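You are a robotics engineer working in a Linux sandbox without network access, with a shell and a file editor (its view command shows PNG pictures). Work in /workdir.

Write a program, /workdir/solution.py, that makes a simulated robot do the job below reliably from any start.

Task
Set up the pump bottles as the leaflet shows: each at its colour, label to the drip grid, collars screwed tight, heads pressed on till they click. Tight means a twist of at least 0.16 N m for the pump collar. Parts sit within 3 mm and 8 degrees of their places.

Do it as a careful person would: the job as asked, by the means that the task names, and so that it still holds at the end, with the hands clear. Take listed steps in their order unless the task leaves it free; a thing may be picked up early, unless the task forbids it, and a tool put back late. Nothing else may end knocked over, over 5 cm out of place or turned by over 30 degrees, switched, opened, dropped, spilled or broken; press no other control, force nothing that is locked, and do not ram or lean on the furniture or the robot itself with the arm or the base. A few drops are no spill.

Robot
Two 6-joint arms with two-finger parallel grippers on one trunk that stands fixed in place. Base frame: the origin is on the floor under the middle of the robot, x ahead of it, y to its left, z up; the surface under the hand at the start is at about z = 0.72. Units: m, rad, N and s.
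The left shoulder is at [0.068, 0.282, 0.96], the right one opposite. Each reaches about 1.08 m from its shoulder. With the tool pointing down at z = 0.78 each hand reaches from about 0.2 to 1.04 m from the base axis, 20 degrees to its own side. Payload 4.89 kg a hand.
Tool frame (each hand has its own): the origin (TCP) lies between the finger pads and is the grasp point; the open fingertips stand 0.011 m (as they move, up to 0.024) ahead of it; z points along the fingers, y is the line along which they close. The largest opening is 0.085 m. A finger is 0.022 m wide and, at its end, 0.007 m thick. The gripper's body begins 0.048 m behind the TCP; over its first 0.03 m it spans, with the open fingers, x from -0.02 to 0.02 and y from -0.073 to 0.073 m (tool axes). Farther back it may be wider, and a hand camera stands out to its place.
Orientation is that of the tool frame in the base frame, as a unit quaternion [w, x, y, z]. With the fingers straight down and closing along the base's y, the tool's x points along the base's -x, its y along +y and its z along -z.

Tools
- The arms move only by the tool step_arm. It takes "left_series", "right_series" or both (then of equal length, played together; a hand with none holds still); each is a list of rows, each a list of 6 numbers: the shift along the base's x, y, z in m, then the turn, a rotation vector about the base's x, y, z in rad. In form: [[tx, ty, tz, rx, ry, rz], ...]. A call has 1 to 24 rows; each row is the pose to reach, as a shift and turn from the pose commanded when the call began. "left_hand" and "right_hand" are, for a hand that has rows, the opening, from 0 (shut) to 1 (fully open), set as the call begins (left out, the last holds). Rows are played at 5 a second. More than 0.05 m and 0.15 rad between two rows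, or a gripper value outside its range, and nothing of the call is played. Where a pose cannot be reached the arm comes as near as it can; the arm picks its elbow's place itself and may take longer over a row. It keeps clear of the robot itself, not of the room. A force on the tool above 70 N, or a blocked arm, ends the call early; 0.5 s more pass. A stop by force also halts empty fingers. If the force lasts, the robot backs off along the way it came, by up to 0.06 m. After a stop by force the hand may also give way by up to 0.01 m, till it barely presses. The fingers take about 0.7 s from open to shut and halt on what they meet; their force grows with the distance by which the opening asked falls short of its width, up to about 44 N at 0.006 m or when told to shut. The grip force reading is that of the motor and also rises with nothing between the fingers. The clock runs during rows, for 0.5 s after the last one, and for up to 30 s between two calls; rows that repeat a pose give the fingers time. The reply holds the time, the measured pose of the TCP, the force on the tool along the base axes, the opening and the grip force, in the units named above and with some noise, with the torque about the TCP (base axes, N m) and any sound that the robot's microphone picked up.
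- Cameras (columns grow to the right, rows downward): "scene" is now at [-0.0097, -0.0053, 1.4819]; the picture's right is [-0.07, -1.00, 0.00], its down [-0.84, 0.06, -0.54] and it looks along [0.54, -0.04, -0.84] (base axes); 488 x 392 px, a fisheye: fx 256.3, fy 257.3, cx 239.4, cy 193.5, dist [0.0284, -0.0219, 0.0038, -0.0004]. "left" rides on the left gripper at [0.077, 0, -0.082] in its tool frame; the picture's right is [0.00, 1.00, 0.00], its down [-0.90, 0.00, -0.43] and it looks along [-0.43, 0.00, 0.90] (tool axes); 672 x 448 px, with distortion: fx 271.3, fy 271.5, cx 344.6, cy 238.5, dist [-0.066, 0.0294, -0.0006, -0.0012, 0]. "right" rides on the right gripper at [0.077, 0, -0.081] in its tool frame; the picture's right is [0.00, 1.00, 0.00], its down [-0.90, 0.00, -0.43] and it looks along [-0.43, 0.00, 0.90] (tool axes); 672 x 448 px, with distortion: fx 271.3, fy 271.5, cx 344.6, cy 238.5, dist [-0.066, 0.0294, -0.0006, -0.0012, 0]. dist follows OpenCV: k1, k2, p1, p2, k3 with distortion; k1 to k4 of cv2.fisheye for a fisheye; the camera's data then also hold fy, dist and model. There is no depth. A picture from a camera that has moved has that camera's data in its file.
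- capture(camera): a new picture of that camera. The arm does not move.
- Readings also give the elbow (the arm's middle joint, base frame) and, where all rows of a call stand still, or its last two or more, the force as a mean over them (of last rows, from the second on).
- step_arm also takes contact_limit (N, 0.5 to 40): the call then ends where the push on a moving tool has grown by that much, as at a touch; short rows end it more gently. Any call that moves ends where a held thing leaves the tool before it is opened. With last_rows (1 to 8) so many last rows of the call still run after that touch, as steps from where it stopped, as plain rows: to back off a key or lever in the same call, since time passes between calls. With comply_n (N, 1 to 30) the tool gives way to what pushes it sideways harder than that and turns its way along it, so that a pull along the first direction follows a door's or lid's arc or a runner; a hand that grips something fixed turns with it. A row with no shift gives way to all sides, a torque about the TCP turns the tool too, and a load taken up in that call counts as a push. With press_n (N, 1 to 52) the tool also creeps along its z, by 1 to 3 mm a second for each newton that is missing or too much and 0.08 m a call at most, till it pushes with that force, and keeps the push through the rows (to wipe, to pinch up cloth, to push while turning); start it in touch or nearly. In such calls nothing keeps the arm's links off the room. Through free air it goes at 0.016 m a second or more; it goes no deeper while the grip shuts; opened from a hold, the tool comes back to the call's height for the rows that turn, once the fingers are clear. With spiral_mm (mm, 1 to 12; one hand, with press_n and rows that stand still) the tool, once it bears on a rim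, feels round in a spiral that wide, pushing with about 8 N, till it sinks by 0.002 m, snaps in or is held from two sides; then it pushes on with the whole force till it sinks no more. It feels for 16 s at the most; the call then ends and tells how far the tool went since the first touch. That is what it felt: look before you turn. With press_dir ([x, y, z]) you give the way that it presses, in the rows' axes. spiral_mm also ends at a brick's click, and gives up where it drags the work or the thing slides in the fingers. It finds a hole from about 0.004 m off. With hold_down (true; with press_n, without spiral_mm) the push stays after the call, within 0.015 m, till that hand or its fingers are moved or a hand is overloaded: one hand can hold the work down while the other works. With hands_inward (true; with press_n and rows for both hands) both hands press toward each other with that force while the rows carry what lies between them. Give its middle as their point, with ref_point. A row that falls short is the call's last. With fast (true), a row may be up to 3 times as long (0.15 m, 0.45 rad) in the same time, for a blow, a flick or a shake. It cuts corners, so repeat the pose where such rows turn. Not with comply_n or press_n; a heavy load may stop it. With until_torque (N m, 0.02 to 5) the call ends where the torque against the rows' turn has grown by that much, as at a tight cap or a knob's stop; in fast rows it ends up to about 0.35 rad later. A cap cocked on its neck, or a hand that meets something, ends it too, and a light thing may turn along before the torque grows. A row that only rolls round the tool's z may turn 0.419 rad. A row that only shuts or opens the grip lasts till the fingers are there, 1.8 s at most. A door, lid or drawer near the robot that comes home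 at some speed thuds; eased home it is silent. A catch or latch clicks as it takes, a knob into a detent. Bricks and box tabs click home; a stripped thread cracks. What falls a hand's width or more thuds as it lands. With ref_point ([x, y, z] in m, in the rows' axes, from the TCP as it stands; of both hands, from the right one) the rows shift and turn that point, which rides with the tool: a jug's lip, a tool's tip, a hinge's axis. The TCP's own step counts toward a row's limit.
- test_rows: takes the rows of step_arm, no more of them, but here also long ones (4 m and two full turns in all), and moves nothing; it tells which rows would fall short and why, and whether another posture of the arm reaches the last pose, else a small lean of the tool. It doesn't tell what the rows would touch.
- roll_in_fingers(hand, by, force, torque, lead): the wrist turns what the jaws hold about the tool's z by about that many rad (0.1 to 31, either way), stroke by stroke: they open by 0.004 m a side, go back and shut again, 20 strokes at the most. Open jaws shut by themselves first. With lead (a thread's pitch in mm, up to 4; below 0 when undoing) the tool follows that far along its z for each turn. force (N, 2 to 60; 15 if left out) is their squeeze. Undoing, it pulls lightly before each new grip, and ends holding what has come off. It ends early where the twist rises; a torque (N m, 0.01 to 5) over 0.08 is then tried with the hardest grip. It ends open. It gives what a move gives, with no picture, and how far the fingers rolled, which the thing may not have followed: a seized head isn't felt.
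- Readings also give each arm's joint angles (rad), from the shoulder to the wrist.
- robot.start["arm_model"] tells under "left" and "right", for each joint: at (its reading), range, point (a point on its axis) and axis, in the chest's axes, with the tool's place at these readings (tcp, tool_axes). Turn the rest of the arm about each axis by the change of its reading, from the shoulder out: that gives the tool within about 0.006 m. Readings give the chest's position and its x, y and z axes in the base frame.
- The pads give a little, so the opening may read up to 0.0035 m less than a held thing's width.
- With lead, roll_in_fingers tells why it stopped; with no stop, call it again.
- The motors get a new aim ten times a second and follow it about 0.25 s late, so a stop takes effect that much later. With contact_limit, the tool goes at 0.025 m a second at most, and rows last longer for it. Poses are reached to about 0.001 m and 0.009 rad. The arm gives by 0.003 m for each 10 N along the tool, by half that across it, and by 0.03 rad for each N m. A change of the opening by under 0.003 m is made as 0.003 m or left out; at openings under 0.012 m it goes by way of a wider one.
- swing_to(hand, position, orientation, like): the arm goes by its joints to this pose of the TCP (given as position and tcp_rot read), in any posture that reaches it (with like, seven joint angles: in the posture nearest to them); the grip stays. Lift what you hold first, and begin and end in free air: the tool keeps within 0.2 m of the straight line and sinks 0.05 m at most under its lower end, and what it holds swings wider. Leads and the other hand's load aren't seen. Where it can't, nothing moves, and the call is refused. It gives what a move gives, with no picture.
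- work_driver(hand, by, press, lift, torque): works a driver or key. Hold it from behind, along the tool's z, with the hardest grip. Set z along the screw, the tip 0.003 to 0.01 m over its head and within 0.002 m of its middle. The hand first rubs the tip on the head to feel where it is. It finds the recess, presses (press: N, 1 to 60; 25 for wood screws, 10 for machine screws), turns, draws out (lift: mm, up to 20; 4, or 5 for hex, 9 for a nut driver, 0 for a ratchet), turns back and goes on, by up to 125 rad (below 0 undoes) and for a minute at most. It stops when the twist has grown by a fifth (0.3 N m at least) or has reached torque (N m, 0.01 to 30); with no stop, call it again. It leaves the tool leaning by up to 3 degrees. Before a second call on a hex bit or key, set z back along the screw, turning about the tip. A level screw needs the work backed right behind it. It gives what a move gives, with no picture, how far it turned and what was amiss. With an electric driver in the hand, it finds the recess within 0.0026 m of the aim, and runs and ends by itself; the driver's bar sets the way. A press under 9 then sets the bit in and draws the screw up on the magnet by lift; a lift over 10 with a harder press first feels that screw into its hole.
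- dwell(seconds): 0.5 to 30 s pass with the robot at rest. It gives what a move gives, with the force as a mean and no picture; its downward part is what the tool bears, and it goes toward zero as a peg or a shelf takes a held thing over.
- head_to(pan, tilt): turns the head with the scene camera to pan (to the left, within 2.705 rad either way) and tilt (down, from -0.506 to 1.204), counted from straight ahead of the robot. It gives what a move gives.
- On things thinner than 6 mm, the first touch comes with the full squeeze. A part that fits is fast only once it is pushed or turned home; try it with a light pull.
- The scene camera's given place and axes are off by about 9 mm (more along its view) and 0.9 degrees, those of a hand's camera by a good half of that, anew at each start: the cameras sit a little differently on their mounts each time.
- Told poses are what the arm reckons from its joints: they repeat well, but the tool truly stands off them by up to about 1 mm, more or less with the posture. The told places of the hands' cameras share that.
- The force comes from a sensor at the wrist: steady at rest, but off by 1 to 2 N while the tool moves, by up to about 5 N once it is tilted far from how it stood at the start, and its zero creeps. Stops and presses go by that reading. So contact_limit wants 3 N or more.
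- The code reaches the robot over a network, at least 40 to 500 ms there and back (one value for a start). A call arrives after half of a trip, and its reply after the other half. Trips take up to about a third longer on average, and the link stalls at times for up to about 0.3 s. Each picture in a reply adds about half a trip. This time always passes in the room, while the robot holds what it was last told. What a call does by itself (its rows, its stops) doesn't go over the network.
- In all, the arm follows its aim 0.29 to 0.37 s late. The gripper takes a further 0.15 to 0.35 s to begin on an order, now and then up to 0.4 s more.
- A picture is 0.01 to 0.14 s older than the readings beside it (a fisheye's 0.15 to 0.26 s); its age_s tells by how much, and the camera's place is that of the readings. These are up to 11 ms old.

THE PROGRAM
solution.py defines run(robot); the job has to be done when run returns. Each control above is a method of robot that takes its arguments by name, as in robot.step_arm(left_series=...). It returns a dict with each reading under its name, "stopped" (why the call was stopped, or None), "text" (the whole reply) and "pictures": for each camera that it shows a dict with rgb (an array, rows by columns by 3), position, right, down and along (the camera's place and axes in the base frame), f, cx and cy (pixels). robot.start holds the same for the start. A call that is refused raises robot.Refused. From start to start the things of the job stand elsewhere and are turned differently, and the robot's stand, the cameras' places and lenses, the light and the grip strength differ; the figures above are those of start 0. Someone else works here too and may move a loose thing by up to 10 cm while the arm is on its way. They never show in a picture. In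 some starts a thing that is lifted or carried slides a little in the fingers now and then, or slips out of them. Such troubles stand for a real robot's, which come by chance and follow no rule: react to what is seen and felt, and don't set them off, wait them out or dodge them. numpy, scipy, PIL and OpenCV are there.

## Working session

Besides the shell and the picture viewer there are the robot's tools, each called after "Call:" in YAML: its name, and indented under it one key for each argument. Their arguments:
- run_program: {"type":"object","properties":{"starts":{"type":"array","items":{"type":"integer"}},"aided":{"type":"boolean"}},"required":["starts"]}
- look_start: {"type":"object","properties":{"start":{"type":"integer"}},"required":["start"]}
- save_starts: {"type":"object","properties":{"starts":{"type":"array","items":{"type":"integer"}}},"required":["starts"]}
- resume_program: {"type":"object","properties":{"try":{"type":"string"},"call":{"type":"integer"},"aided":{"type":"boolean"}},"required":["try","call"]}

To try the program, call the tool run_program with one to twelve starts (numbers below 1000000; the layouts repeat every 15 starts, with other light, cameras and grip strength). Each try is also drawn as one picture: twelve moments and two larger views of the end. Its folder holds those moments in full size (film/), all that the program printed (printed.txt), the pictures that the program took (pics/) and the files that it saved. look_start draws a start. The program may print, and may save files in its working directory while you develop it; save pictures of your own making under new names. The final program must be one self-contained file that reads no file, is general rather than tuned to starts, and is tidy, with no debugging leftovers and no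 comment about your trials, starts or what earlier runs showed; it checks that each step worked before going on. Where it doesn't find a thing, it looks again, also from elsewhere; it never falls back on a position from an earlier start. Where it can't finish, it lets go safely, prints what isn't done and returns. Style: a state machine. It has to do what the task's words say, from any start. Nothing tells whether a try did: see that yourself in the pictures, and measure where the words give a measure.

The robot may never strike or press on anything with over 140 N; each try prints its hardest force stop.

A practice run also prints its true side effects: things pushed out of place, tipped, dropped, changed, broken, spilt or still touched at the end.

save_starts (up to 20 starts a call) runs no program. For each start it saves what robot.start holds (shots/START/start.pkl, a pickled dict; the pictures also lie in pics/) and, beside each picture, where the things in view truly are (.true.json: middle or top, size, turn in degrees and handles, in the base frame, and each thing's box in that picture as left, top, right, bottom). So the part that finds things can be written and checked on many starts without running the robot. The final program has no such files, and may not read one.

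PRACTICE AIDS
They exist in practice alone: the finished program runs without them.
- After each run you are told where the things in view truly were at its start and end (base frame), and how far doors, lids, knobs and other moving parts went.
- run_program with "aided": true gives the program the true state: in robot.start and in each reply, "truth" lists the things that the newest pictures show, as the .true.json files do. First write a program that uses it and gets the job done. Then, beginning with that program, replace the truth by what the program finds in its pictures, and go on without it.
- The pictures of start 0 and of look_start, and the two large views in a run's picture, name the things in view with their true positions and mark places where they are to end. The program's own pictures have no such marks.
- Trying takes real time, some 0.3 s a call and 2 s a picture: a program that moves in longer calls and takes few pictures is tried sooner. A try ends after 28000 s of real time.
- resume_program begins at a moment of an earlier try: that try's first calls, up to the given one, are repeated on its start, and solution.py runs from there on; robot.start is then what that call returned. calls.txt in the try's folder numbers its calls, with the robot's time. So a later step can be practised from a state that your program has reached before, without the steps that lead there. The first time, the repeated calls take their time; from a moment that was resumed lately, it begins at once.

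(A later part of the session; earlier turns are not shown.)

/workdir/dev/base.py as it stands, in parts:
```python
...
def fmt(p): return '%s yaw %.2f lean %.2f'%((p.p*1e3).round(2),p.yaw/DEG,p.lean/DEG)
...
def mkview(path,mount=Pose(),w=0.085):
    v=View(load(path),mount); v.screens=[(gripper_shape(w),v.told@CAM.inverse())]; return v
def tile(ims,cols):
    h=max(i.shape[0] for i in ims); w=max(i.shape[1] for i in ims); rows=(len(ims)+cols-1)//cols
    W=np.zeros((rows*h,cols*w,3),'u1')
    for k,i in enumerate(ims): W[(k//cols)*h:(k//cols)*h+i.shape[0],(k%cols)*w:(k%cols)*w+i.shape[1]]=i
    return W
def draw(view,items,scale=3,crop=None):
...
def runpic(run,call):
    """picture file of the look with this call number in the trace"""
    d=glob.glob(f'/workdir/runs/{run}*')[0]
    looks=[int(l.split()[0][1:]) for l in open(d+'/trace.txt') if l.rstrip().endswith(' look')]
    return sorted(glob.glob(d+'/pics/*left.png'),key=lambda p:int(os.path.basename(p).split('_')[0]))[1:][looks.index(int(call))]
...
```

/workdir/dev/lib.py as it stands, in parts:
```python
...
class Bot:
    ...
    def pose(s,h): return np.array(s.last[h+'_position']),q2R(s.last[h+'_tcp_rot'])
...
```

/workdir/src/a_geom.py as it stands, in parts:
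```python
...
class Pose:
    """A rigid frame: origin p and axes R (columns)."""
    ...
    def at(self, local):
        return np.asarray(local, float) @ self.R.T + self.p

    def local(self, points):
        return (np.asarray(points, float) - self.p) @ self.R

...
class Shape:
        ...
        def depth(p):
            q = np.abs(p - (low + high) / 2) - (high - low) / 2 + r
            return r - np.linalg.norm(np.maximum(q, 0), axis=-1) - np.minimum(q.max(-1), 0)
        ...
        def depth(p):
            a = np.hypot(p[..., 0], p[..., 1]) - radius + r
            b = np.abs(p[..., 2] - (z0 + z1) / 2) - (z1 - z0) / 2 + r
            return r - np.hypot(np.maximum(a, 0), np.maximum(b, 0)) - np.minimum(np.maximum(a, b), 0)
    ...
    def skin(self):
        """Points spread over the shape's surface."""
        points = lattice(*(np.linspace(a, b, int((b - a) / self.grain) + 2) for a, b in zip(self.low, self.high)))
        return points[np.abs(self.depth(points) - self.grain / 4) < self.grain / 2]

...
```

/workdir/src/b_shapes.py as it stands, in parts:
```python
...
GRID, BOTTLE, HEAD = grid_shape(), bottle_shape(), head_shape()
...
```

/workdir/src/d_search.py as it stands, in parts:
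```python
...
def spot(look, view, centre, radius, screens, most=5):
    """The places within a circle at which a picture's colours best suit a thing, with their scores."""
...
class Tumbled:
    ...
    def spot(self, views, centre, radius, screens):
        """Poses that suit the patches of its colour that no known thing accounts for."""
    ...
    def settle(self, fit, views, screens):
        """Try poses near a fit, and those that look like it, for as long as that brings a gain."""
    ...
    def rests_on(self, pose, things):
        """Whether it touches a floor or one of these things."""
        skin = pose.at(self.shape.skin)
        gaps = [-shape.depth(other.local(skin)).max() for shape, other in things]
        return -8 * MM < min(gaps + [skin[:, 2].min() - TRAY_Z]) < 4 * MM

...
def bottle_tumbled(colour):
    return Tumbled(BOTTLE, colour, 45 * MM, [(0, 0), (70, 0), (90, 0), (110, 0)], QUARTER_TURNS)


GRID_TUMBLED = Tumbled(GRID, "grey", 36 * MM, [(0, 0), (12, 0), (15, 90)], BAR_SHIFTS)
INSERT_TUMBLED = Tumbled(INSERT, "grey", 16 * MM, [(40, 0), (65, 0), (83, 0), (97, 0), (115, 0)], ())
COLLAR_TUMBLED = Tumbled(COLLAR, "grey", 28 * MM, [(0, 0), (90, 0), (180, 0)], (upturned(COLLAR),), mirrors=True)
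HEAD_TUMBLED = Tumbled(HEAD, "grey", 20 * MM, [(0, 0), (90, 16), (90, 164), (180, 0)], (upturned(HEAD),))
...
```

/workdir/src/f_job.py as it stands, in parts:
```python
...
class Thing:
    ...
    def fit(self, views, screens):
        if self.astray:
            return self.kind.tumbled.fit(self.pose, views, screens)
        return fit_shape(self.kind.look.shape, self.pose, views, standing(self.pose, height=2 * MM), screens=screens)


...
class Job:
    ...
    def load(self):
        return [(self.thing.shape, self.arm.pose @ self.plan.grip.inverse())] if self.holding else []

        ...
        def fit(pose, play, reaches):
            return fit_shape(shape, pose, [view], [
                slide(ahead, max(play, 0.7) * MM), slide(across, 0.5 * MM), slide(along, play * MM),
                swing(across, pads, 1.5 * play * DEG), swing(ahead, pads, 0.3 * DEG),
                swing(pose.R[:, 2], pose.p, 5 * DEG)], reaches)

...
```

Call:
run_program:
  starts: [16]

```text
start 16: the program ran to its end; ended at 1374 s after 377 calls; force stops 0; side effects: none; picture: runs/023_start16/film.png
truly, at the start (base frame, m): bamboo bottle stand middle [0.684, 0.075, 0.74], turned -117.0 degrees; teal bottle middle [0.966, 0.251, 0.781], turned -134.0 degrees; pump insert middle [0.603, -0.136, 0.786], turned -135.0 degrees; orange bottle middle [0.916, 0.199, 0.781], turned -134.0 degrees; pump insert middle [0.557, -0.182, 0.786], turned -135.0 degrees; purple bottle middle [1.016, 0.304, 0.781], turned -134.0 degrees; pump insert middle [0.511, -0.228, 0.786], turned -135.0 degrees; drip grid middle [0.905, 0.334, 0.731], turned 44.0 degrees; pump collar middle [0.542, -0.071, 0.732], turned -135.0 degrees; pump head middle [0.485, -0.014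, 0.733], turned -135.0 degrees; pump collar middle [0.494, -0.119, 0.732], turned -135.0 degrees; pump head middle [0.437, -0.062, 0.733], turned -135.0 degrees; pump collar middle [0.445, -0.167, 0.732], turned -135.0 degrees; pump head middle [0.389, -0.111, 0.733], turned -135.0 degrees; pump parts tray middle [0.497, -0.122, 0.766], turned -135.0 degrees; pump bottle leaflet middle [0.954, -0.131, 0.853], turned -128.0 degrees
truly, at the end (base frame, m): bamboo bottle stand middle [0.684, 0.075, 0.74], turned -117.0 degrees; teal bottle middle [0.748, 0.127, 0.789], turned -118.0 degrees; pump insert middle [0.603, -0.136, 0.786], turned -135.0 degrees; orange bottle middle [0.713, 0.06, 0.789], turned -118.0 degrees; pump insert middle [0.557, -0.182, 0.786], turned -135.0 degrees; purple bottle middle [0.803, 0.099, 0.742], turned 60.0 degrees; pump insert middle [0.511, -0.228, 0.786], turned -135.0 degrees; drip grid middle [0.646, 0.095, 0.739], turned 62.0 degrees; pump collar middle [0.542, -0.071, 0.732], turned -135.0 degrees; pump head middle [0.485, -0.014, 0.733], turned -135.0 degrees; pump collar middle [0.494, -0.119, 0.732], turned -135.0 degrees; pump head middle [0.436, -0.062, 0.733], turned -134.0 degrees; pump collar middle [0.445, -0.167, 0.732], turned -135.0 degrees; pump head middle [0.389, -0.111, 0.733], turned -135.0 degrees; pump parts tray middle [0.497, -0.122, 0.766], turned -135.0 degrees
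Interrupted in CARRY: forced drop
Interrupted in CARRY: forced drop
Interrupted in CARRY: forced drop
Interrupted in CARRY: forced drop
No way to take the purple bottle where it is.
No way to take the purple bottle where it is.
No way to take the purple bottle where it is.
No way to take the purple bottle where it is.
No way to take the purple bottle where it is.
No way to take the purple bottle where it is.
No way to take the purple bottle where it is.
No way to take the purple bottle where it is.
ABANDONED purple bottle at its tab
The pump bottles are set up.
```

```bash
cd /workdir; grep -v "^  #" runs/023_start16/trace.txt | cut -c1-200 | head -230
```

```text
PARK 1 
SURVEY 1 
    find STAND+0 1.1s [687.5  72.3 725.5] y-117.8 l0.3 n569 s0.89
    find STAND+0 1.1s [687.2  71.7 727.8] y-117.7 l0.1 n611 s0.92
    find STAND+0 1.0s [686.7  70.8 728.1] y-117.5 l0.3 n611 s0.91
    find STAND+0 0.5s 
    find STAND+0 0.8s [685.3  74.2 728.1] y-117.6 l0.6 n472 s0.90
    find STAND+0 1.2s 
CALIBRATE 1 
    find STAND 0.3s [687.5  72.3 725.5] y-117.8 l0.3 n569 s0.89
    find STAND 0.5s [687.2  71.7 727.8] y-117.7 l0.1 n611 s0.92
    find STAND 0.3s [686.8  70.9 728. ] y-117.5 l0.4 n611 s0.91
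    find STAND 0.0s 
    find STAND 0.2s [685.3  74.2 728. ] y-117.6 l0.6 n472 s0.91
    find STAND 0.0s 
    find STAND 0.3s 
    find STAND 0.4s [682.7  74.4 728.8] y-117.6 l0.3 n611 s0.95
    find STAND 0.4s [682.2  72.2 728.1] y-117.7 l0.2 n611 s0.84
    find STAND 0.4s [687.9  72.1 727.7] y-117.6 l0.3 n611 s0.89
    fit STAND d [ 0.   0.  -0.6] [0. 0. 0.] n 4855 s 0.88
TAKE_STOCK 1 
    find TRAY 1.4s [922.  293.  719.2] y46.4 l0.0 n922 s0.67 | [ 491.6 -116.   719.8] y45.0 l0.0 n677 s0.55
    find LEAFLET 3.2s [878.7 -72.4 720.1] y-127.8 l0.0 n384 s0.76
    find GRID 7.6s [904.7 333.8 724.1] y44.5 l0.0 n1224 s0.89
    find BOTTLE 3.8s [965.2 252.  724.1] y-133.0 l0.0 n481 s0.85
    find BOTTLE 6.7s [915.3 199.1 723.9] y-133.7 l0.0 n853 s0.90
    find BOTTLE 5.9s [1015.6  304.7  724. ] y-132.7 l0.0 n681 s0.85
CHOOSE 1 
APPROACH 1 drip grid in its frame
    plan 0.2s [904.7 333.8 724.1] y44.5 l0.0 heading 45 tilt -0 stretch 0.739 roll 0.72 cost 3.3 w 36.0
    find GRID 0.7s [904.7 334.4 724.2] y-135.6 l0.0 n302 s0.90
GRASP 1 drip grid in its frame
    fit GRID d [-0.1 -0.  -0.3] [ 0.  0. -0.] n 302 s 0.96
    fit GRID d [-0.1 -0.1 -0.3] [ 0.  0. -0.] n 604 s 0.93
CARRY 1 drip grid in its frame
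DROPPED at row 6 of 15
RECOVER 1 drip grid in its frame
LOOK_AROUND 1 drip grid in its frame
    fit STAND+0 d [-0.2 -0.2 -0. ] [0.  0.  0.1] n 515 s 0.87
    find GRID 2.8s 
    tumbled GRID 16.8s [797.3 209.  746.2] y-105.0 l13.6 n887 s0.89
CHOOSE 2 drip grid in its frame
APPROACH 2 drip grid in its frame
LOOK_AROUND 2 drip grid in its frame
    fit STAND+0 d [ 0.   0.4 -0.1] [ 0.   0.  -0.1] n 343 s 0.79
    find GRID 1.9s 
    tumbled GRID 14.9s [797.  209.2 746. ] y-105.1 l13.6 n916 s0.88
CHOOSE 3 drip grid in its frame
APPROACH 3 drip grid in its frame
    plan 0.0s [797.  209.2 746. ] y-105.1 l13.6 heading 75 tilt -14 stretch 0.676 roll 1.32 cost 1.3 w 36.0
GRASP 2 drip grid in its frame
    fit GRID d [-0.  -0.5  0.8] [-0.4 -0.5  0.1] n 302 s 0.95
    fit GRID d [-0.  -0.1  0.2] [-0.1 -0.3  0.1] n 1218 s 0.87
CARRY 2 drip grid in its frame
    load GRID d [ 0.2  0.7 -0.8] [0.1 0.2 0.5] n 291 firm 0.77 best 0.96
    fit STAND+0 d [ 0.1 -0.1  0.2] [ 0.  0. -0.] n 227 s 0.99
SEAT 1 drip grid in its frame
    load GRID d [ 0.  -0.  -0.1] [ 0.1  0.  -0. ] n 292 firm 0.97 best 0.97
    fit STAND+0 d [-0.1 -0.1  0. ] [0.  0.  0.1] n 182 s 0.82
VERIFY 1 drip grid in its frame
    fit STAND+0 d [ 0.5 -0.1 -0.3] [ 0.  0. -0.] n 583 s 0.83
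    exam GRID d [-0.1  0.3 -0.3] [ 0.1 -0.3 -0.1] n 274 s 0.88
CHOOSE 1 drip grid in its frame
APPROACH 1 orange bottle at its tab
    plan 0.1s [915.3 199.1 723.9] y-133.7 l0.0 heading -4 tilt 20 stretch 0.697 roll 0.04 cost 0.0 w 24.0
    find BOTTLE 0.3s [915.3 199.3 723.8] y-134.0 l0.0 n233 s0.87
GRASP 1 orange bottle at its tab
    fit BOTTLE d [ 0.1  0.1 -0.1] [0.  0.  0.1] n 231 s 0.86
    fit BOTTLE d [ 0.1  0.  -0.1] [0.  0.  0.1] n 464 s 0.86
CARRY 1 orange bottle at its tab
DROPPED at row 4 of 13
RECOVER 1 orange bottle at its tab
LOOK_AROUND 1 orange bottle at its tab
    fit STAND+1 d [-0.2  0.4 -0.2] [ 0.  0. -0.] n 852 s 0.86
    find BOTTLE 1.5s 
    tumbled BOTTLE 12.6s [773.2 168.3 742.3] y-124.4 l77.3 n391 s0.96
CHOOSE 2 orange bottle at its tab
APPROACH 2 orange bottle at its tab
LOOK_AROUND 2 orange bottle at its tab
    fit STAND+1 d [-0.1  0.1  0. ] [ 0.   0.  -0.1] n 397 s 0.86
    find BOTTLE 1.2s 
    tumbled BOTTLE 10.0s [773.1 168.5 741.9] y-123.9 l76.9 n565 s0.91
CHOOSE 3 orange bottle at its tab
APPROACH 3 orange bottle at its tab
    plan 0.2s [773.1 168.5 741.9] y-123.9 l76.9 heading 58 tilt -32 stretch 0.742 roll 0.83 cost 16.8 w 24.0
GRASP 2 orange bottle at its tab
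    fit BOTTLE d [ 0.1 -0.4  0.4] [-0.1 -0.5  0. ] n 188 s 0.85
    fit BOTTLE d [-0.  -0.1  0.2] [-0.  0.  0.] n 753 s 0.88
CARRY 2 orange bottle at its tab
SET_DOWN 1 orange bottle at its tab
    layby 0.1s [484.6 -59.4 723.8] y147.8 l0.0 heading -30 tilt 45 stretch 0.381 roll 0.11
    load BOTTLE d [ 0.  -0.3  0. ] [-0.1  1.3 -0.3] n 140 firm 0.55 best 0.68
APPROACH 4 orange bottle at its tab
    plan 0.0s [484.6 -59.4 723.8] y147.8 l0.0 heading -82 tilt 20 stretch 0.466 roll -0.88 cost 0.9 w 24.0
    find BOTTLE 0.4s [484.5 -59.1 724. ] y-32.5 l0.0 n187 s0.87
APPROACH 5 orange bottle at its tab
    plan 0.0s [484.5 -59.1 724. ] y-32.5 l0.0 heading 98 tilt 20 stretch 0.622 roll 2.46 cost 2.5 w 24.0
    find BOTTLE 0.3s [484.1 -60.2 723.8] y57.7 l0.0 n233 s0.91
APPROACH 6 orange bottle at its tab
    plan 0.0s [484.1 -60.2 723.8] y57.7 l0.0 heading -172 tilt 20 stretch 0.602 roll -2.49 cost 2.5 w 24.0
    find BOTTLE 0.4s [484.9 -60.1 724.1] y57.3 l0.0 n233 s0.88
GRASP 3 orange bottle at its tab
    fit BOTTLE d [0.1 0.1 0.1] [-0.  0.  0.] n 231 s 0.88
    fit BOTTLE d [0.1 0.1 0.1] [-0.  0.  0.] n 464 s 0.87
CARRY 3 orange bottle at its tab
    load BOTTLE d [-0.   0.8  0.1] [-0.2 -0.1 -0.2] n 182 firm 0.86 best 0.87
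    fit STAND+1 d [-0.1 -0.2  0. ] [0.  0.  0.2] n 612 s 0.80
SEAT 1 orange bottle at its tab
    load BOTTLE d [ 0.2  0.1 -0. ] [-0.   0.1 -0.1] n 182 firm 0.83 best 0.87
    fit STAND+1 d [0.2 0.1 0.2] [ 0.  0. -0.] n 606 s 0.92
VERIFY 1 orange bottle at its tab
    fit STAND+1 d [-0.2  0.2 -0. ] [ 0.  0. -0.] n 801 s 0.84
    exam BOTTLE d [-0.   0.   0.1] [-0.1  0.1 -1. ] n 225 s 0.94
CHOOSE 1 orange bottle at its tab
APPROACH 1 teal bottle at its tab
    plan 0.0s [965.2 252.  724.1] y-133.0 l0.0 heading -3 tilt 20 stretch 0.734 roll -0.02 cost 0.0 w 24.0
    find BOTTLE 0.3s [965.2 252.1 723.9] y-133.7 l0.0 n234 s0.86
GRASP 1 teal bottle at its tab
    fit BOTTLE d [ 0.4  0.2 -0.5] [0.  0.  0.4] n 231 s 0.83
    fit BOTTLE d [ 0.5  0.1 -0.6] [0.  0.  0.2] n 465 s 0.85
CARRY 1 teal bottle at its tab
DROPPED at row 8 of 13
RECOVER 1 teal bottle at its tab
VERIFY 1 teal bottle at its tab
    fit STAND+2 d [0.2 0.  0.2] [ 0.  0. -0.] n 947 s 0.88
    fit STAND+2 d [-0.  -0.2 -0.2] [0.  0.  0.1] n 879 s 0.84
    fit STAND+2 d [ 0.1 -0.1  0. ] [ 0.   0.  -0.1] n 910 s 0.78
    exam BOTTLE d [-0.   0.   4.1] [-0.  -0.  41.6] n 195 s 0.17
LOOK_AROUND 1 teal bottle at its tab
    fit STAND+2 d [-0. -0.  0.] [0.  0.  0.1] n 865 s 0.87
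    find BOTTLE 1.2s 
    tumbled BOTTLE 12.6s [671.3 264.1 745. ] y9.3 l82.6 n636 s0.79
CHOOSE 2 teal bottle at its tab
APPROACH 2 teal bottle at its tab
LOOK_AROUND 2 teal bottle at its tab
    fit STAND+2 d [-0.1 -0.2 -0.3] [ 0.   0.  -0.1] n 636 s 0.86
    find BOTTLE 1.4s 
    tumbled BOTTLE 11.8s 
CHOOSE 3 teal bottle at its tab
APPROACH 3 purple bottle at its tab
    plan 0.0s [1015.6  304.7  724. ] y-132.7 l0.0 heading -3 tilt 20 stretch 0.775 roll -0.07 cost 0.1 w 24.0
    find BOTTLE 0.3s [1015.5  304.8  723.8] y-133.8 l0.0 n235 s0.88
GRASP 2 purple bottle at its tab
    fit BOTTLE d [ 0.1  0.  -0.3] [0.  0.  0.2] n 231 s 0.83
    fit BOTTLE d [ 0.3  0.  -0.4] [0.  0.  0.2] n 466 s 0.84
CARRY 2 purple bottle at its tab
DROPPED at row 8 of 18
RECOVER 2 purple bottle at its tab
LOOK_AROUND 3 purple bottle at its tab
    fit STAND+2 d [0.1 0.3 0.2] [0. 0. 0.] n 1023 s 0.86
    find BOTTLE 1.4s 
    tumbled BOTTLE 12.3s [832.4 149.3 743.5] y62.5 l91.4 n505 s0.90
CHOOSE 4 purple bottle at its tab
APPROACH 4 purple bottle at its tab
    plan 3.1s [832.4 149.3 743.5] y62.5 l91.4 None
SURVEY 1 purple bottle at its tab
    find STAND+2 1.4s [684.   76.2 719.7] y-117.7 l0.0 n841 s0.83
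    find STAND+2 1.2s [683.9  76.3 719.9] y-117.4 l0.0 n999 s0.86
    find STAND+2 1.2s [683.9  76.1 720. ] y-117.5 l0.0 n921 s0.88
    find STAND+2 0.8s 
    find STAND+2 1.1s [684.1  75.9 719.6] y-117.5 l0.0 n797 s0.82
    find STAND+2 0.6s 
TAKE_STOCK 1 purple bottle at its tab
    find TRAY 1.2s [921.7 292.9 718.9] y46.3 l0.0 n923 s0.83 | [ 497. -121.  720.] y45.0 l0.0 n684 s0.52
    find LEAFLET 2.7s [878.6 -72.6 720.2] y-128.0 l0.0 n383 s0.63
    find BOTTLE 2.6s 
    find BOTTLE 3.4s 
    find BOTTLE 2.6s 
    tumbled BOTTLE 14.8s [670.8 264.4 745.6] y8.2 l82.9 n604 s0.88
    find BOTTLE 3.3s 
    tumbled BOTTLE 27.6s [831.3 149.7 742.5] y-118.8 l90.7 n434 s0.90
CHOOSE 5 purple bottle at its tab
APPROACH 5 teal bottle at its tab
LOOK_AROUND 4 teal bottle at its tab
    fit STAND+2 d [-0.  -0.5 -0.3] [ 0.   0.  -0.1] n 377 s 0.84
    find BOTTLE 1.3s 
    tumbled BOTTLE 9.4s 
CHOOSE 6 teal bottle at its tab
APPROACH 6 purple bottle at its tab
LOOK_AROUND 5 purple bottle at its tab
    fit STAND+2 d [ 0.4  0.3 -0.2] [0.  0.  0.1] n 698 s 0.88
    find BOTTLE 1.4s 
    tumbled BOTTLE 10.8s [831.4 149.7 743.5] y59.6 l91.1 n435 s0.84
CHOOSE 7 purple bottle at its tab
APPROACH 7 purple bottle at its tab
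    plan 3.2s [831.4 149.7 743.5] y59.6 l91.1 None
SURVEY 2 purple bottle at its tab
    find STAND+2 1.2s 
    find STAND+2 1.1s [684.   76.2 719.8] y-117.5 l0.0 n996 s0.87
    find STAND+2 1.4s [683.6  76.3 720. ] y-117.5 l0.0 n987 s0.88
    find STAND+2 0.9s [683.9  76.  720.1] y-117.5 l0.0 n511 s0.80
    find STAND+2 1.2s [683.9  76.1 719.7] y-117.5 l0.0 n555 s0.83
    find STAND+2 0.1s 
TAKE_STOCK 2 purple bottle at its tab
    find TRAY 1.3s [921.6 292.9 719.4] y46.3 l0.0 n968 s0.80 | [ 496.9 -121.1  720.4] y45.0 l0.0 n548 s0.63
    find LEAFLET 2.4s [878.5 -72.5 720. ] y-127.7 l0.0 n377 s0.70
    find BOTTLE 2.5s 
    find BOTTLE 3.2s 
    find BOTTLE 2.6s 
    tumbled BOTTLE 12.3s [670.6 264.6 745.7] y-170.8 l82.7 n648 s0.84
    find BOTTLE 3.0s 
    tumbled BOTTLE 33.8s [829.  150.8 745.2] y-127.1 l92.4 n495 s0.84
CHOOSE 8 purple bottle at its tab
APPROACH 8 teal bottle at its tab
LOOK_AROUND 6 teal bottle at its tab
    fit STAND+2 d [ 0.3 -0.3 -0.4] [ 0.   0.  -0.1] n 319 s 0.82
    find BOTTLE 1.2s 
    tumbled BOTTLE 10.5s [671.  264.3 744.8] y9.1 l82.6 n510 s0.91
CHOOSE 9 teal bottle at its tab
APPROACH 9 teal bottle at its tab
    plan 0.1s [671.  264.3 744.8] y9.1 l82.6 heading 1 tilt -23 stretch 0.737 roll 0.04 cost 16.1 w 24.0
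GRASP 3 teal bottle at its tab
    fit BOTTLE d [ 0.1  0.5 -1.2] [ 0.7 -1.9  0.2] n 178 s 0.71
    fit BOTTLE d [ 0.2  0.3 -0.3] [-0.7 -0.3 -0.2] n 660 s 0.86
CARRY 3 teal bottle at its tab
SET_DOWN 1 teal bottle at its tab
    layby 0.1s [489.8 -64.5 724.4] y-22.0 l0.0 heading -30 tilt 60 stretch 0.379 roll 0.09
    load BOTTLE d [ 0.4  0.8 -0.4] [-2.   0.2 -1.1] n 139 firm 0.68 best 0.76
APPROACH 10 teal bottle at its tab
    plan 0.0s [489.8 -64.5 724.4] y-22.0 l0.0 heading 108 tilt 20 stretch 0.638 roll 2.62 cost 2.6 w 24.0
    find BOTTLE 0.2s [488.9 -65.5 724.1] y67.4 l0.0 n245 s0.94
APPROACH 11 teal bottle at its tab
    plan 0.0s [488.9 -65.5 724.1] y67.4 l0.0 heading -163 tilt 20 stretch 0.595 roll -2.33 cost 2.3 w 24.0
    find BOTTLE 0.2s [489.3 -65.1 724. ] y67.5 l0.0 n234 s0.78
GRASP 4 teal bottle at its tab
    fit BOTTLE d [-0.2  0.2 -0.3] [ 0.  -0.  -0.1] n 231 s 0.78
    fit BOTTLE d [-0.2  0.  -0.3] [-0.  0.  0.] n 465 s 0.79
CARRY 4 teal bottle at its tab
    load BOTTLE d [-0.5  0.7  0.4] [ 0.7 -0.4  2.3] n 182 firm 0.71 best 0.78
    fit STAND+2 d [ 0.1  0.1 -0.1] [0.  0.  0.2] n 593 s 0.86
```

View /workdir/runs/023_start16/film.png

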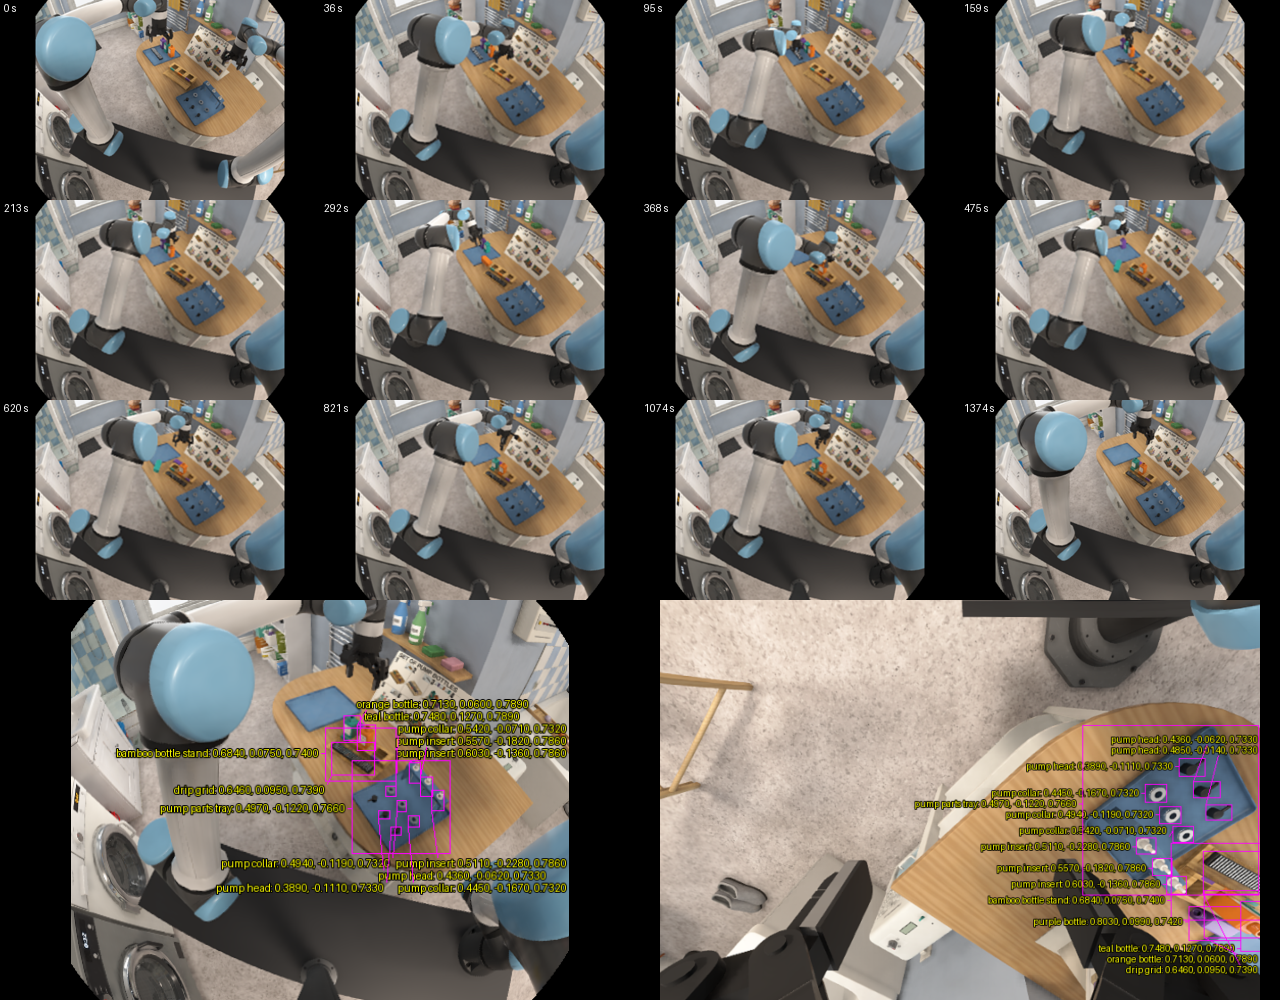

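```bash
cd /workdir; cat dev/base.py dev/d10.py dev/b10.sh dev/d11.py; python3 - <<'E'
import pickle
for r in pickle.load(open('/workdir/runs/023_start16/tumbled.pkl','rb'))[:14]:
    print(r['call'],r['n'],r['shape'],r['feature'],[round(f[2],2) for f in r['found']])
E
```

```text
import sys,glob,os,json,pickle,time
sys.path.insert(0,'/workdir/dev')
for _f in sorted(glob.glob('/workdir/src/[a-e]_*.py')): exec(open(_f).read())
from util import load,save
def fmt(p): return '%s yaw %.2f lean %.2f'%((p.p*1e3).round(2),p.yaw/DEG,p.lean/DEG)
CAM=Pose([0.07675,0,-0.0814],Rotation.from_matrix(np.array([[0,1,0],[-0.9026,0,-0.4305],[-0.4305,0,0.9026]]).T).as_matrix())
def mkview(path,mount=Pose(),w=0.085):
    v=View(load(path),mount); v.screens=[(gripper_shape(w),v.told@CAM.inverse())]; return v
def tile(ims,cols):
    h=max(i.shape[0] for i in ims); w=max(i.shape[1] for i in ims); rows=(len(ims)+cols-1)//cols
    W=np.zeros((rows*h,cols*w,3),'u1')
    for k,i in enumerate(ims): W[(k//cols)*h:(k//cols)*h+i.shape[0],(k%cols)*w:(k%cols)*w+i.shape[1]]=i
    return W
def draw(view,items,scale=3,crop=None):
    im=cv2.resize(view.rgb.astype('u1'),None,fx=scale,fy=scale,interpolation=cv2.INTER_CUBIC); allp=[]
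    for it in items:
        pts,px,nr=view.outline(it[0],it[1],it[2] if len(it)>2 else ())
        if not len(px): continue
        allp.append(px); off,st=view.find_edges(px,nr,1.5)
        for p,o,s in zip(px,off,st):
            q=(p+0.5)*scale-0.5
            cv2.circle(im,(int(q[0]*8),int(q[1]*8)),7,(0,255,0) if abs(o)<0.8 and s>7 else (255,0,0),-1,cv2.LINE_AA,3)
    if crop=='auto' and allp:
        a=np.vstack(allp); lo=np.maximum(a.min(0)-12,0).astype(int); hi=(a.max(0)+12).astype(int); crop=(*lo,*hi)
    if crop is not None and crop!='auto': im=im[crop[1]*scale:crop[3]*scale,crop[0]*scale:crop[2]*scale]
    return im
M13=Pose(np.array([-1.46,1.66,-3.3])*MM,turn(np.array([-0.18,-0.06,-0.89])*DEG))
def runpic(run,call):
    """picture file of the look with this call number in the trace"""
    d=glob.glob(f'/workdir/runs/{run}*')[0]
    looks=[int(l.split()[0][1:]) for l in open(d+'/trace.txt') if l.rstrip().endswith(' look')]
    return sorted(glob.glob(d+'/pics/*left.png'),key=lambda p:int(os.path.basename(p).split('_')[0]))[1:][looks.index(int(call))]
import re
def mount(s):
    if s==13: return M13
    mp,mR,sp,sR=pickle.load(open(f'/tmp/mo{s}.pkl','rb')); return Pose(mp,mR)
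def looks(run,pat):
    L=open(f'/workdir/runs/{run}/trace.txt').read().split('\n')
    return [[int(m.split()[0][1:]) for m in L[i+1:i+7] if m.endswith(' look')][0] for i,l in enumerate(L) if re.match(pat,l)]
exec(open('/workdir/dev/d6.py').read().split("if __name__")[0])
only=[a for a in sys.argv[1:] if not a.isdigit() and a!='v']; tot=Counter(); ok=Counter(); t0=time.time()
for s in [int(a) for a in sys.argv[1:] if a.isdigit()]:
    D=drops(s); TR=pickle.load(open(f'/workdir/dev/true{s}.pkl','rb')); known=[]
    for (s_,i),L in TR.items():
        d,V,sc=scene(D,i); K,name=TK[d['kind']]
        for p,R,su,n in L:
            P=Pose(p,R); known=[(a,b) for a,b in known if not(a is K.shape and np.linalg.norm(b.at(a.middle)-P.at(a.middle))<.012)]+[(K.shape,P)]
        if only and not any(o in D[i]['kind'] for o in only): continue
        for p,R,su,n in L:
            if su<0.75 or n<120: continue
            P=Pose(p,R); m=P.at(K.shape.middle)
            if np.linalg.norm(m[:2]-d['at'][0][:2])>0.2 or (K.shape is INSERT and P.lean<0.2): continue
            others=[(a,b) for a,b in known if b.distance(P)>1e-6]
            F=K.find(V,d['at'][0],0.22,sc+others)
            e=[(np.linalg.norm(f.pose.at(K.shape.middle)-m)*1e3,np.arccos(np.clip(f.pose.R[:,2]@R[:,2],-1,1))/DEG,f.pose.angle(P)/DEG) for f in F]
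            good=bool(F) and e[0][0]<4 and e[0][1]<12 and (K.shape not in (BOTTLE,HEAD) or e[0][2]<15); k=d['kind'].split()[-1]; tot[k]+=1; ok[k]+=good
            if not good or 'v' in sys.argv: print(s,i,d['kind'],'l%.0f s%.2f'%(P.lean/DEG,su),'OK' if good else 'MISS',' | '.join('s%.2f n%d %.0fmm %.0fdeg'%(f.support,f.count,a,b) for f,(a,b,c) in zip(F[:3],e)),flush=True)
print({k:'%d/%d'%(ok[k],tot[k]) for k in tot},'%.1fs each'%((time.time()-t0)/max(sum(tot.values()),1)))
#!/bin/sh
cd /workdir; (python3 dev/d10.py 15 17 $@ > /tmp/o1.txt 2>&1 & python3 dev/d10.py 19 24 $@ > /tmp/o2.txt 2>&1; wait); cat /tmp/o1.txt /tmp/o2.txt
exec(open('/workdir/dev/d6.py').read().split("if __name__")[0])
ims=[]
for a in sys.argv[1:]:
    s,i=map(int,a.split(':'))
    D=drops(s); TR=pickle.load(open(f'/workdir/dev/true{s}.pkl','rb')); known=[]
    for (s_,j),L in TR.items():
        if j<i: known+=[(TK[D[j]['kind']][0].shape,Pose(*l[:2])) for l in L if D[j]['kind']!=D[i]['kind']]
    d,V,sc=scene(D,i); K,name=TK[d['kind']]
    S=K.spot(V,d['at'][0],0.22,sc+known)
    for v in V:
        im=(0.6*v.rgb+100*v.features[K.feature][...,None]).astype('u1').copy()
        for k,p in enumerate(S):
            c=v.project(p.at(K.shape.middle)).astype(int); cv2.circle(im,tuple(map(int,c)),2,(255,0,0),-1); cv2.putText(im,str(k),tuple(map(int,c+4)),0,.35,(255,255,0))
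        ims.append(im)
cv2.imwrite('/tmp/m.png',tile(ims,2)[...,::-1])
39 3 GRID grey [np.float64(0.89)]
46 3 GRID grey [np.float64(0.88)]
79 3 BOTTLE orange [np.float64(0.96)]
86 3 BOTTLE orange [np.float64(0.91)]
147 3 BOTTLE teal [np.float64(0.79)]
154 3 BOTTLE teal []
172 3 BOTTLE purple [np.float64(0.9)]
184 6 BOTTLE teal [np.float64(0.88)]
184 6 BOTTLE purple [np.float64(0.9)]
190 3 BOTTLE teal []
197 3 BOTTLE purple [np.float64(0.84)]
209 6 BOTTLE teal [np.float64(0.84)]
209 6 BOTTLE purple [np.float64(0.84)]
216 3 BOTTLE teal [np.float64(0.91)]
```

```bash
cd /workdir; cat > dev/rec.py <<'E'
exec(open('/workdir/dev/base.py').read())
SH={k:v for k,v in list(globals().items()) if isinstance(v,Shape)}
def TK(r): return {'GRID':GRID_TUMBLED,'INSERT':INSERT_TUMBLED,'COLLAR':COLLAR_TUMBLED,'HEAD':HEAD_TUMBLED}.get(r['shape']) or bottle_tumbled(r['feature'])
def records(run):
    d=glob.glob(f'/workdir/runs/{run}*')[0]
    return pickle.load(open(d+'/tumbled.pkl','rb'))
def recscene(run,r):
    d=glob.glob(f'/workdir/runs/{run}*')[0]
    L=[int(l.split()[0][1:]) for l in open(d+'/trace.txt') if l.rstrip().endswith(' look')]
    calls=[c for c in L if c<=r['call']][-r['n']:]
    V=[mkview(runpic(run,c),Pose(*r['mount'])) for c in calls]
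    return V,[(SH[n],Pose(p,R)) for n,p,R in r['screens']],[Pose(*h) for h in r['hints']]
E
cat > /tmp/t.py <<'E'
exec(open('/workdir/dev/rec.py').read())
run='023_start16'; R=records(run); ims=[]
P=Pose(*R[13]['found'][0][:2])
for i in (5,9):
    r=R[i]; V,sc,h=recscene(run,r); K=TK(r)
    f=K.fit(P,V,sc); print(fmt(f.pose),f.count,f.support,K.rests_on(f.pose,sc))
    S=K.spot(V,r['centre'],r['radius'],sc)
    for p in S:
        g=K.fit(p,V,sc,(8,5,3,2,1.5)); print('   ',fmt(p),'->',fmt(g.pose),g.count,round(g.support,2))
    ims+=[draw(v,[(BOTTLE,f.pose,sc)],1) for v in V]
cv2.imwrite('/tmp/m.png',tile(ims,3)[...,::-1])
E
python3 /tmp/t.py
```

```text
[671.15 264.22 744.49] yaw 8.38 lean 82.63 502 0.8924302788844621 True
    [671.13 261.31 758.41] yaw 15.15 lean 90.71 -> [671.14 264.22 744.63] yaw 8.37 lean 82.66 502 0.9
    [676.64 265.19 744.4 ] yaw 17.02 lean 72.71 -> [670.81 265.31 746.17] yaw 12.96 lean 82.34 541 0.69
    [767.18 268.96 770.34] yaw -176.63 lean 105.03 -> [768.44 266.1  757.78] yaw 173.89 lean 97.92 465 0.64
    [422.11 225.94 847.56] yaw 19.32 lean 104.80 -> [422.93 230.59 844.7 ] yaw 23.06 lean 102.20 343 0.13
    [428.15 218.65 798.67] yaw 33.75 lean 67.08 -> [430.05 221.56 796.21] yaw 27.99 lean 64.72 384 0.14
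    [426.45 216.9  795.61] yaw 27.66 lean 66.26 -> [427.3  221.78 795.12] yaw 24.83 lean 66.41 396 0.13
    [436.44 229.92 819.82] yaw 14.05 lean 79.28 -> [439.69 236.91 822.1 ] yaw 15.10 lean 81.10 348 0.16
    [433.7  221.82 836.42] yaw 22.55 lean 93.06 -> [431.81 223.75 832.52] yaw 21.09 lean 88.79 363 0.2
    [483.95 244.92 756.12] yaw -121.75 lean 3.63 -> [491.59 247.15 761.41] yaw -114.97 lean 3.94 201 0.3
    [430.73 228.18 849.88] yaw 10.31 lean 117.63 -> [422.85 232.89 844.03] yaw 11.61 lean 110.69 348 0.2
    [494.44 255.47 756.88] yaw -109.75 lean 5.28 -> [496.51 250.88 759.99] yaw -106.07 lean 0.97 235 0.33
    [766.58 269.5  741.2 ] yaw 178.80 lean 86.92 -> [768.47 266.16 757.25] yaw 173.81 lean 97.68 465 0.64
[670.89 264.39 744.98] yaw 9.08 lean 83.02 502 0.9322709163346613 True
    [670.23 262.09 753.96] yaw 5.33 lean 89.04 -> [670.86 264.39 745.11] yaw 9.03 lean 83.09 501 0.93
    [440.01 307.44 860.6 ] yaw -13.42 lean 91.35 -> [445.23 308.04 859.44] yaw -19.14 lean 89.26 336 0.16
    [422.59 309.12 809.31] yaw -3.00 lean 57.95 -> [425.12 310.56 813.03] yaw -2.56 lean 58.79 303 0.16
    [673.13 261.74 740.72] yaw 4.12 lean 73.95 -> [670.9  264.38 745.  ] yaw 9.01 lean 82.94 503 0.93
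    [450.02 298.48 867.93] yaw 8.43 lean 114.20 -> [450.26 293.26 870.09] yaw 23.35 lean 114.95 331 0.22
    [487.79 321.23 804.43] yaw 39.51 lean 2.22 -> [489.26 319.23 804.68] yaw 38.82 lean 0.40 161 0.27
    [425.75 310.79 813.61] yaw -0.45 lean 68.24 -> [427.25 310.91 814.04] yaw 0.95 lean 67.82 390 0.15
    [563.93 311.21 782.45] yaw -22.73 lean 4.66 -> [562.05 310.5  782.74] yaw -18.36 lean 2.74 396 0.19
    [674.51 261.53 767.08] yaw 2.48 lean 99.28 -> [670.68 264.45 745.64] yaw 8.82 lean 83.48 509 0.91
    [533.12 307.53 855.87] yaw 176.20 lean 114.92 -> [534.58 303.1  853.14] yaw 163.87 lean 112.06 173 0.19
    [554.56 347.14 839.01] yaw -148.52 lean 99.73 -> [555.95 345.58 835.79] yaw -160.56 lean 97.74 197 0.19
    [767.24 269.21 758.61] yaw -178.24 lean 95.79 -> [768.19 266.22 757.83] yaw 172.78 lean 97.80 520 0.66
```

View /tmp/m.png

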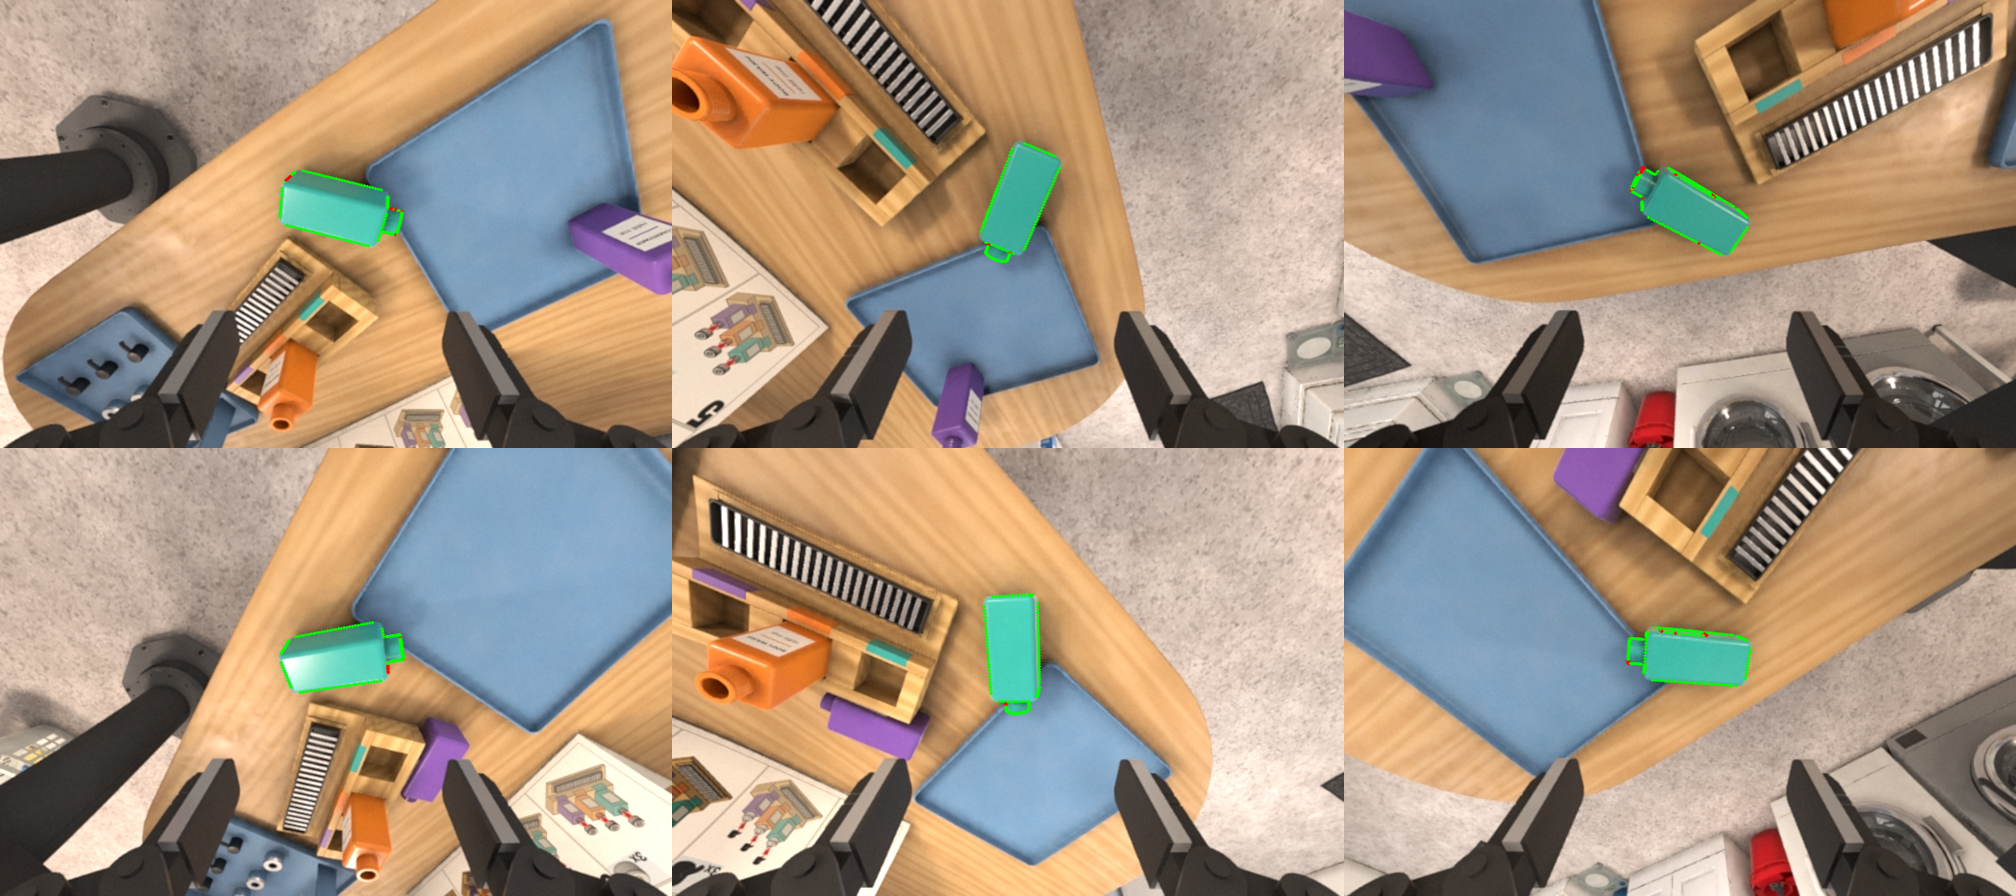

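```bash
cd /workdir; cat > /tmp/t.py <<'E'
exec(open('/workdir/dev/rec.py').read())
run='023_start16'; R=records(run); ims=[]
P=Pose(*R[13]['found'][0][:2])
for i in (5,9):
    r=R[i]; V,sc,h=recscene(run,r); K=TK(r)
    f=K.fit(P,V,sc)
    for k in range(4):
        g=K.settle(f,V,sc); skin=g.pose.at(BOTTLE.skin)
        print(fmt(g.pose),g.count,round(g.support,2),K.rests_on(g.pose,sc),skin[:,2].min(),[round(-s.depth(o.local(skin)).max(),4) for s,o in sc])
E
python3 /tmp/t.py
```

```text
[671.16 264.22 744.45] yaw 8.40 lean 82.54 502 0.9 True 0.7204392021379717 [np.float64(0.0321), np.float64(0.0536), np.float64(0.1509), np.float64(0.0006), np.float64(0.2609), np.float64(0.275), np.float64(0.2029)]
[671.14 264.21 744.61] yaw 8.33 lean 82.59 502 0.9 True 0.7206095207127725 [np.float64(0.0321), np.float64(0.0536), np.float64(0.1509), np.float64(0.0007), np.float64(0.2609), np.float64(0.275), np.float64(0.203)]
[671.15 264.22 744.49] yaw 8.38 lean 82.63 502 0.89 True 0.7204752065004866 [np.float64(0.0321), np.float64(0.0536), np.float64(0.1509), np.float64(0.0005), np.float64(0.2609), np.float64(0.275), np.float64(0.2029)]
[671.15 264.22 744.49] yaw 8.38 lean 82.63 502 0.89 True 0.7204752065004866 [np.float64(0.0321), np.float64(0.0536), np.float64(0.1509), np.float64(0.0005), np.float64(0.2609), np.float64(0.275), np.float64(0.2029)]
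[670.89 264.39 744.98] yaw 9.08 lean 83.02 502 0.93 True 0.7206999661901671 [np.float64(0.032), np.float64(0.0533), np.float64(0.1505), np.float64(0.0009), np.float64(0.2607), np.float64(0.276), np.float64(0.0961)]
[670.89 264.39 744.98] yaw 9.08 lean 83.02 502 0.93 True 0.7206999661901671 [np.float64(0.032), np.float64(0.0533), np.float64(0.1505), np.float64(0.0009), np.float64(0.2607), np.float64(0.276), np.float64(0.0961)]
[670.89 264.39 744.98] yaw 9.08 lean 83.02 502 0.93 True 0.7206999661901671 [np.float64(0.032), np.float64(0.0533), np.float64(0.1505), np.float64(0.0009), np.float64(0.2607), np.float64(0.276), np.float64(0.0961)]
[670.89 264.39 744.98] yaw 9.08 lean 83.02 502 0.93 True 0.7206999661901671 [np.float64(0.032), np.float64(0.0533), np.float64(0.1505), np.float64(0.0009), np.float64(0.2607), np.float64(0.276), np.float64(0.0961)]
```

```bash
cd /workdir; cat > /tmp/t.py <<'E'
exec(open('/workdir/dev/rec.py').read())
run='023_start16'; R=records(run); ims=[]
for i in (5,9):
    r=R[i]; V,sc,h=recscene(run,r); K=TK(r)
    print(r['centre'],r['radius'],h)
    for k in range(4):
        S=K.spot(V,r['centre'],r['radius'],sc)
        F=sorted((K.fit(p,V,sc,(8,5,3,2,1.5)) for p in S),key=lambda f:-f.evidence)
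        print([(fmt(g.pose),g.count,round(g.support,2)) for g in F[:2]])
        print('  ',[(fmt(g.pose),g.count,round(g.support,2)) for g in [K.settle(f,V,sc) for f in F[:2]]])
E
python3 /tmp/t.py
```

```text
[0.72778172 0.26514906 0.75      ] 0.24 []
[('[671.14 264.22 744.63] yaw 8.37 lean 82.66', 502, np.float64(0.9)), ('[670.81 265.31 746.17] yaw 12.96 lean 82.34', 541, np.float64(0.69))]
   [('[671.14 264.22 744.63] yaw 8.37 lean 82.66', 502, np.float64(0.9)), ('[671.15 264.21 744.56] yaw 8.37 lean 82.59', 502, np.float64(0.9))]
[('[670.8  265.34 746.11] yaw 13.18 lean 82.26', 594, np.float64(0.71)), ('[768.45 266.1  757.67] yaw 173.83 lean 97.87', 465, np.float64(0.65))]
   [('[671.17 264.22 744.39] yaw 8.40 lean 82.54', 502, np.float64(0.89)), ('[768.46 266.09 757.55] yaw -6.14 lean 97.77', 465, np.float64(0.7))]
[('[671.16 264.21 744.51] yaw 8.34 lean 82.39', 502, np.float64(0.89)), ('[768.46 266.12 757.56] yaw 173.87 lean 97.77', 465, np.float64(0.65))]
   [('[671.16 264.21 744.51] yaw 8.34 lean 82.39', 502, np.float64(0.89)), ('[768.57 266.19 756.83] yaw -6.11 lean 97.29', 467, np.float64(0.7))]
[('[671.14 264.22 744.59] yaw 8.35 lean 82.59', 502, np.float64(0.9)), ('[768.47 266.14 757.36] yaw 173.82 lean 97.68', 465, np.float64(0.64))]
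   [('[671.15 264.23 744.67] yaw 8.27 lean 82.56', 502, np.float64(0.9)), ('[768.45 266.1  757.58] yaw -6.14 lean 97.81', 465, np.float64(0.7))]
[0.72730383 0.26555247 0.75      ] 0.24 []
[('[670.91 264.39 744.9 ] yaw 9.02 lean 82.92', 503, np.float64(0.93)), ('[670.88 264.39 745.04] yaw 8.99 lean 83.03', 502, np.float64(0.93))]
   [('[670.91 264.39 744.9 ] yaw 9.02 lean 82.92', 503, np.float64(0.93)), ('[670.88 264.39 745.04] yaw 8.99 lean 83.03', 502, np.float64(0.93))]
[('[670.89 264.38 745.01] yaw 9.06 lean 83.01', 502, np.float64(0.93)), ('[670.74 264.42 745.5 ] yaw 8.88 lean 83.43', 498, np.float64(0.92))]
   [('[670.89 264.38 745.01] yaw 9.06 lean 83.01', 502, np.float64(0.93)), ('[670.92 264.34 744.91] yaw -170.57 lean 83.00', 547, np.float64(0.88))]
[('[670.9  264.39 744.96] yaw 8.99 lean 82.94', 503, np.float64(0.93)), ('[670.9  264.39 744.94] yaw 9.03 lean 82.98', 503, np.float64(0.93))]
   [('[670.91 264.4  744.87] yaw 9.04 lean 82.95', 502, np.float64(0.93)), ('[670.9  264.39 744.8 ] yaw 9.12 lean 82.95', 502, np.float64(0.93))]
[('[670.89 264.4  745.  ] yaw 9.01 lean 83.01', 502, np.float64(0.93)), ('[670.9  264.38 744.96] yaw 9.04 lean 82.99', 502, np.float64(0.93))]
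   [('[670.89 264.4  745.  ] yaw 9.01 lean 83.01', 502, np.float64(0.93)), ('[670.9  264.38 744.96] yaw 9.04 lean 82.99', 502, np.float64(0.93))]
```

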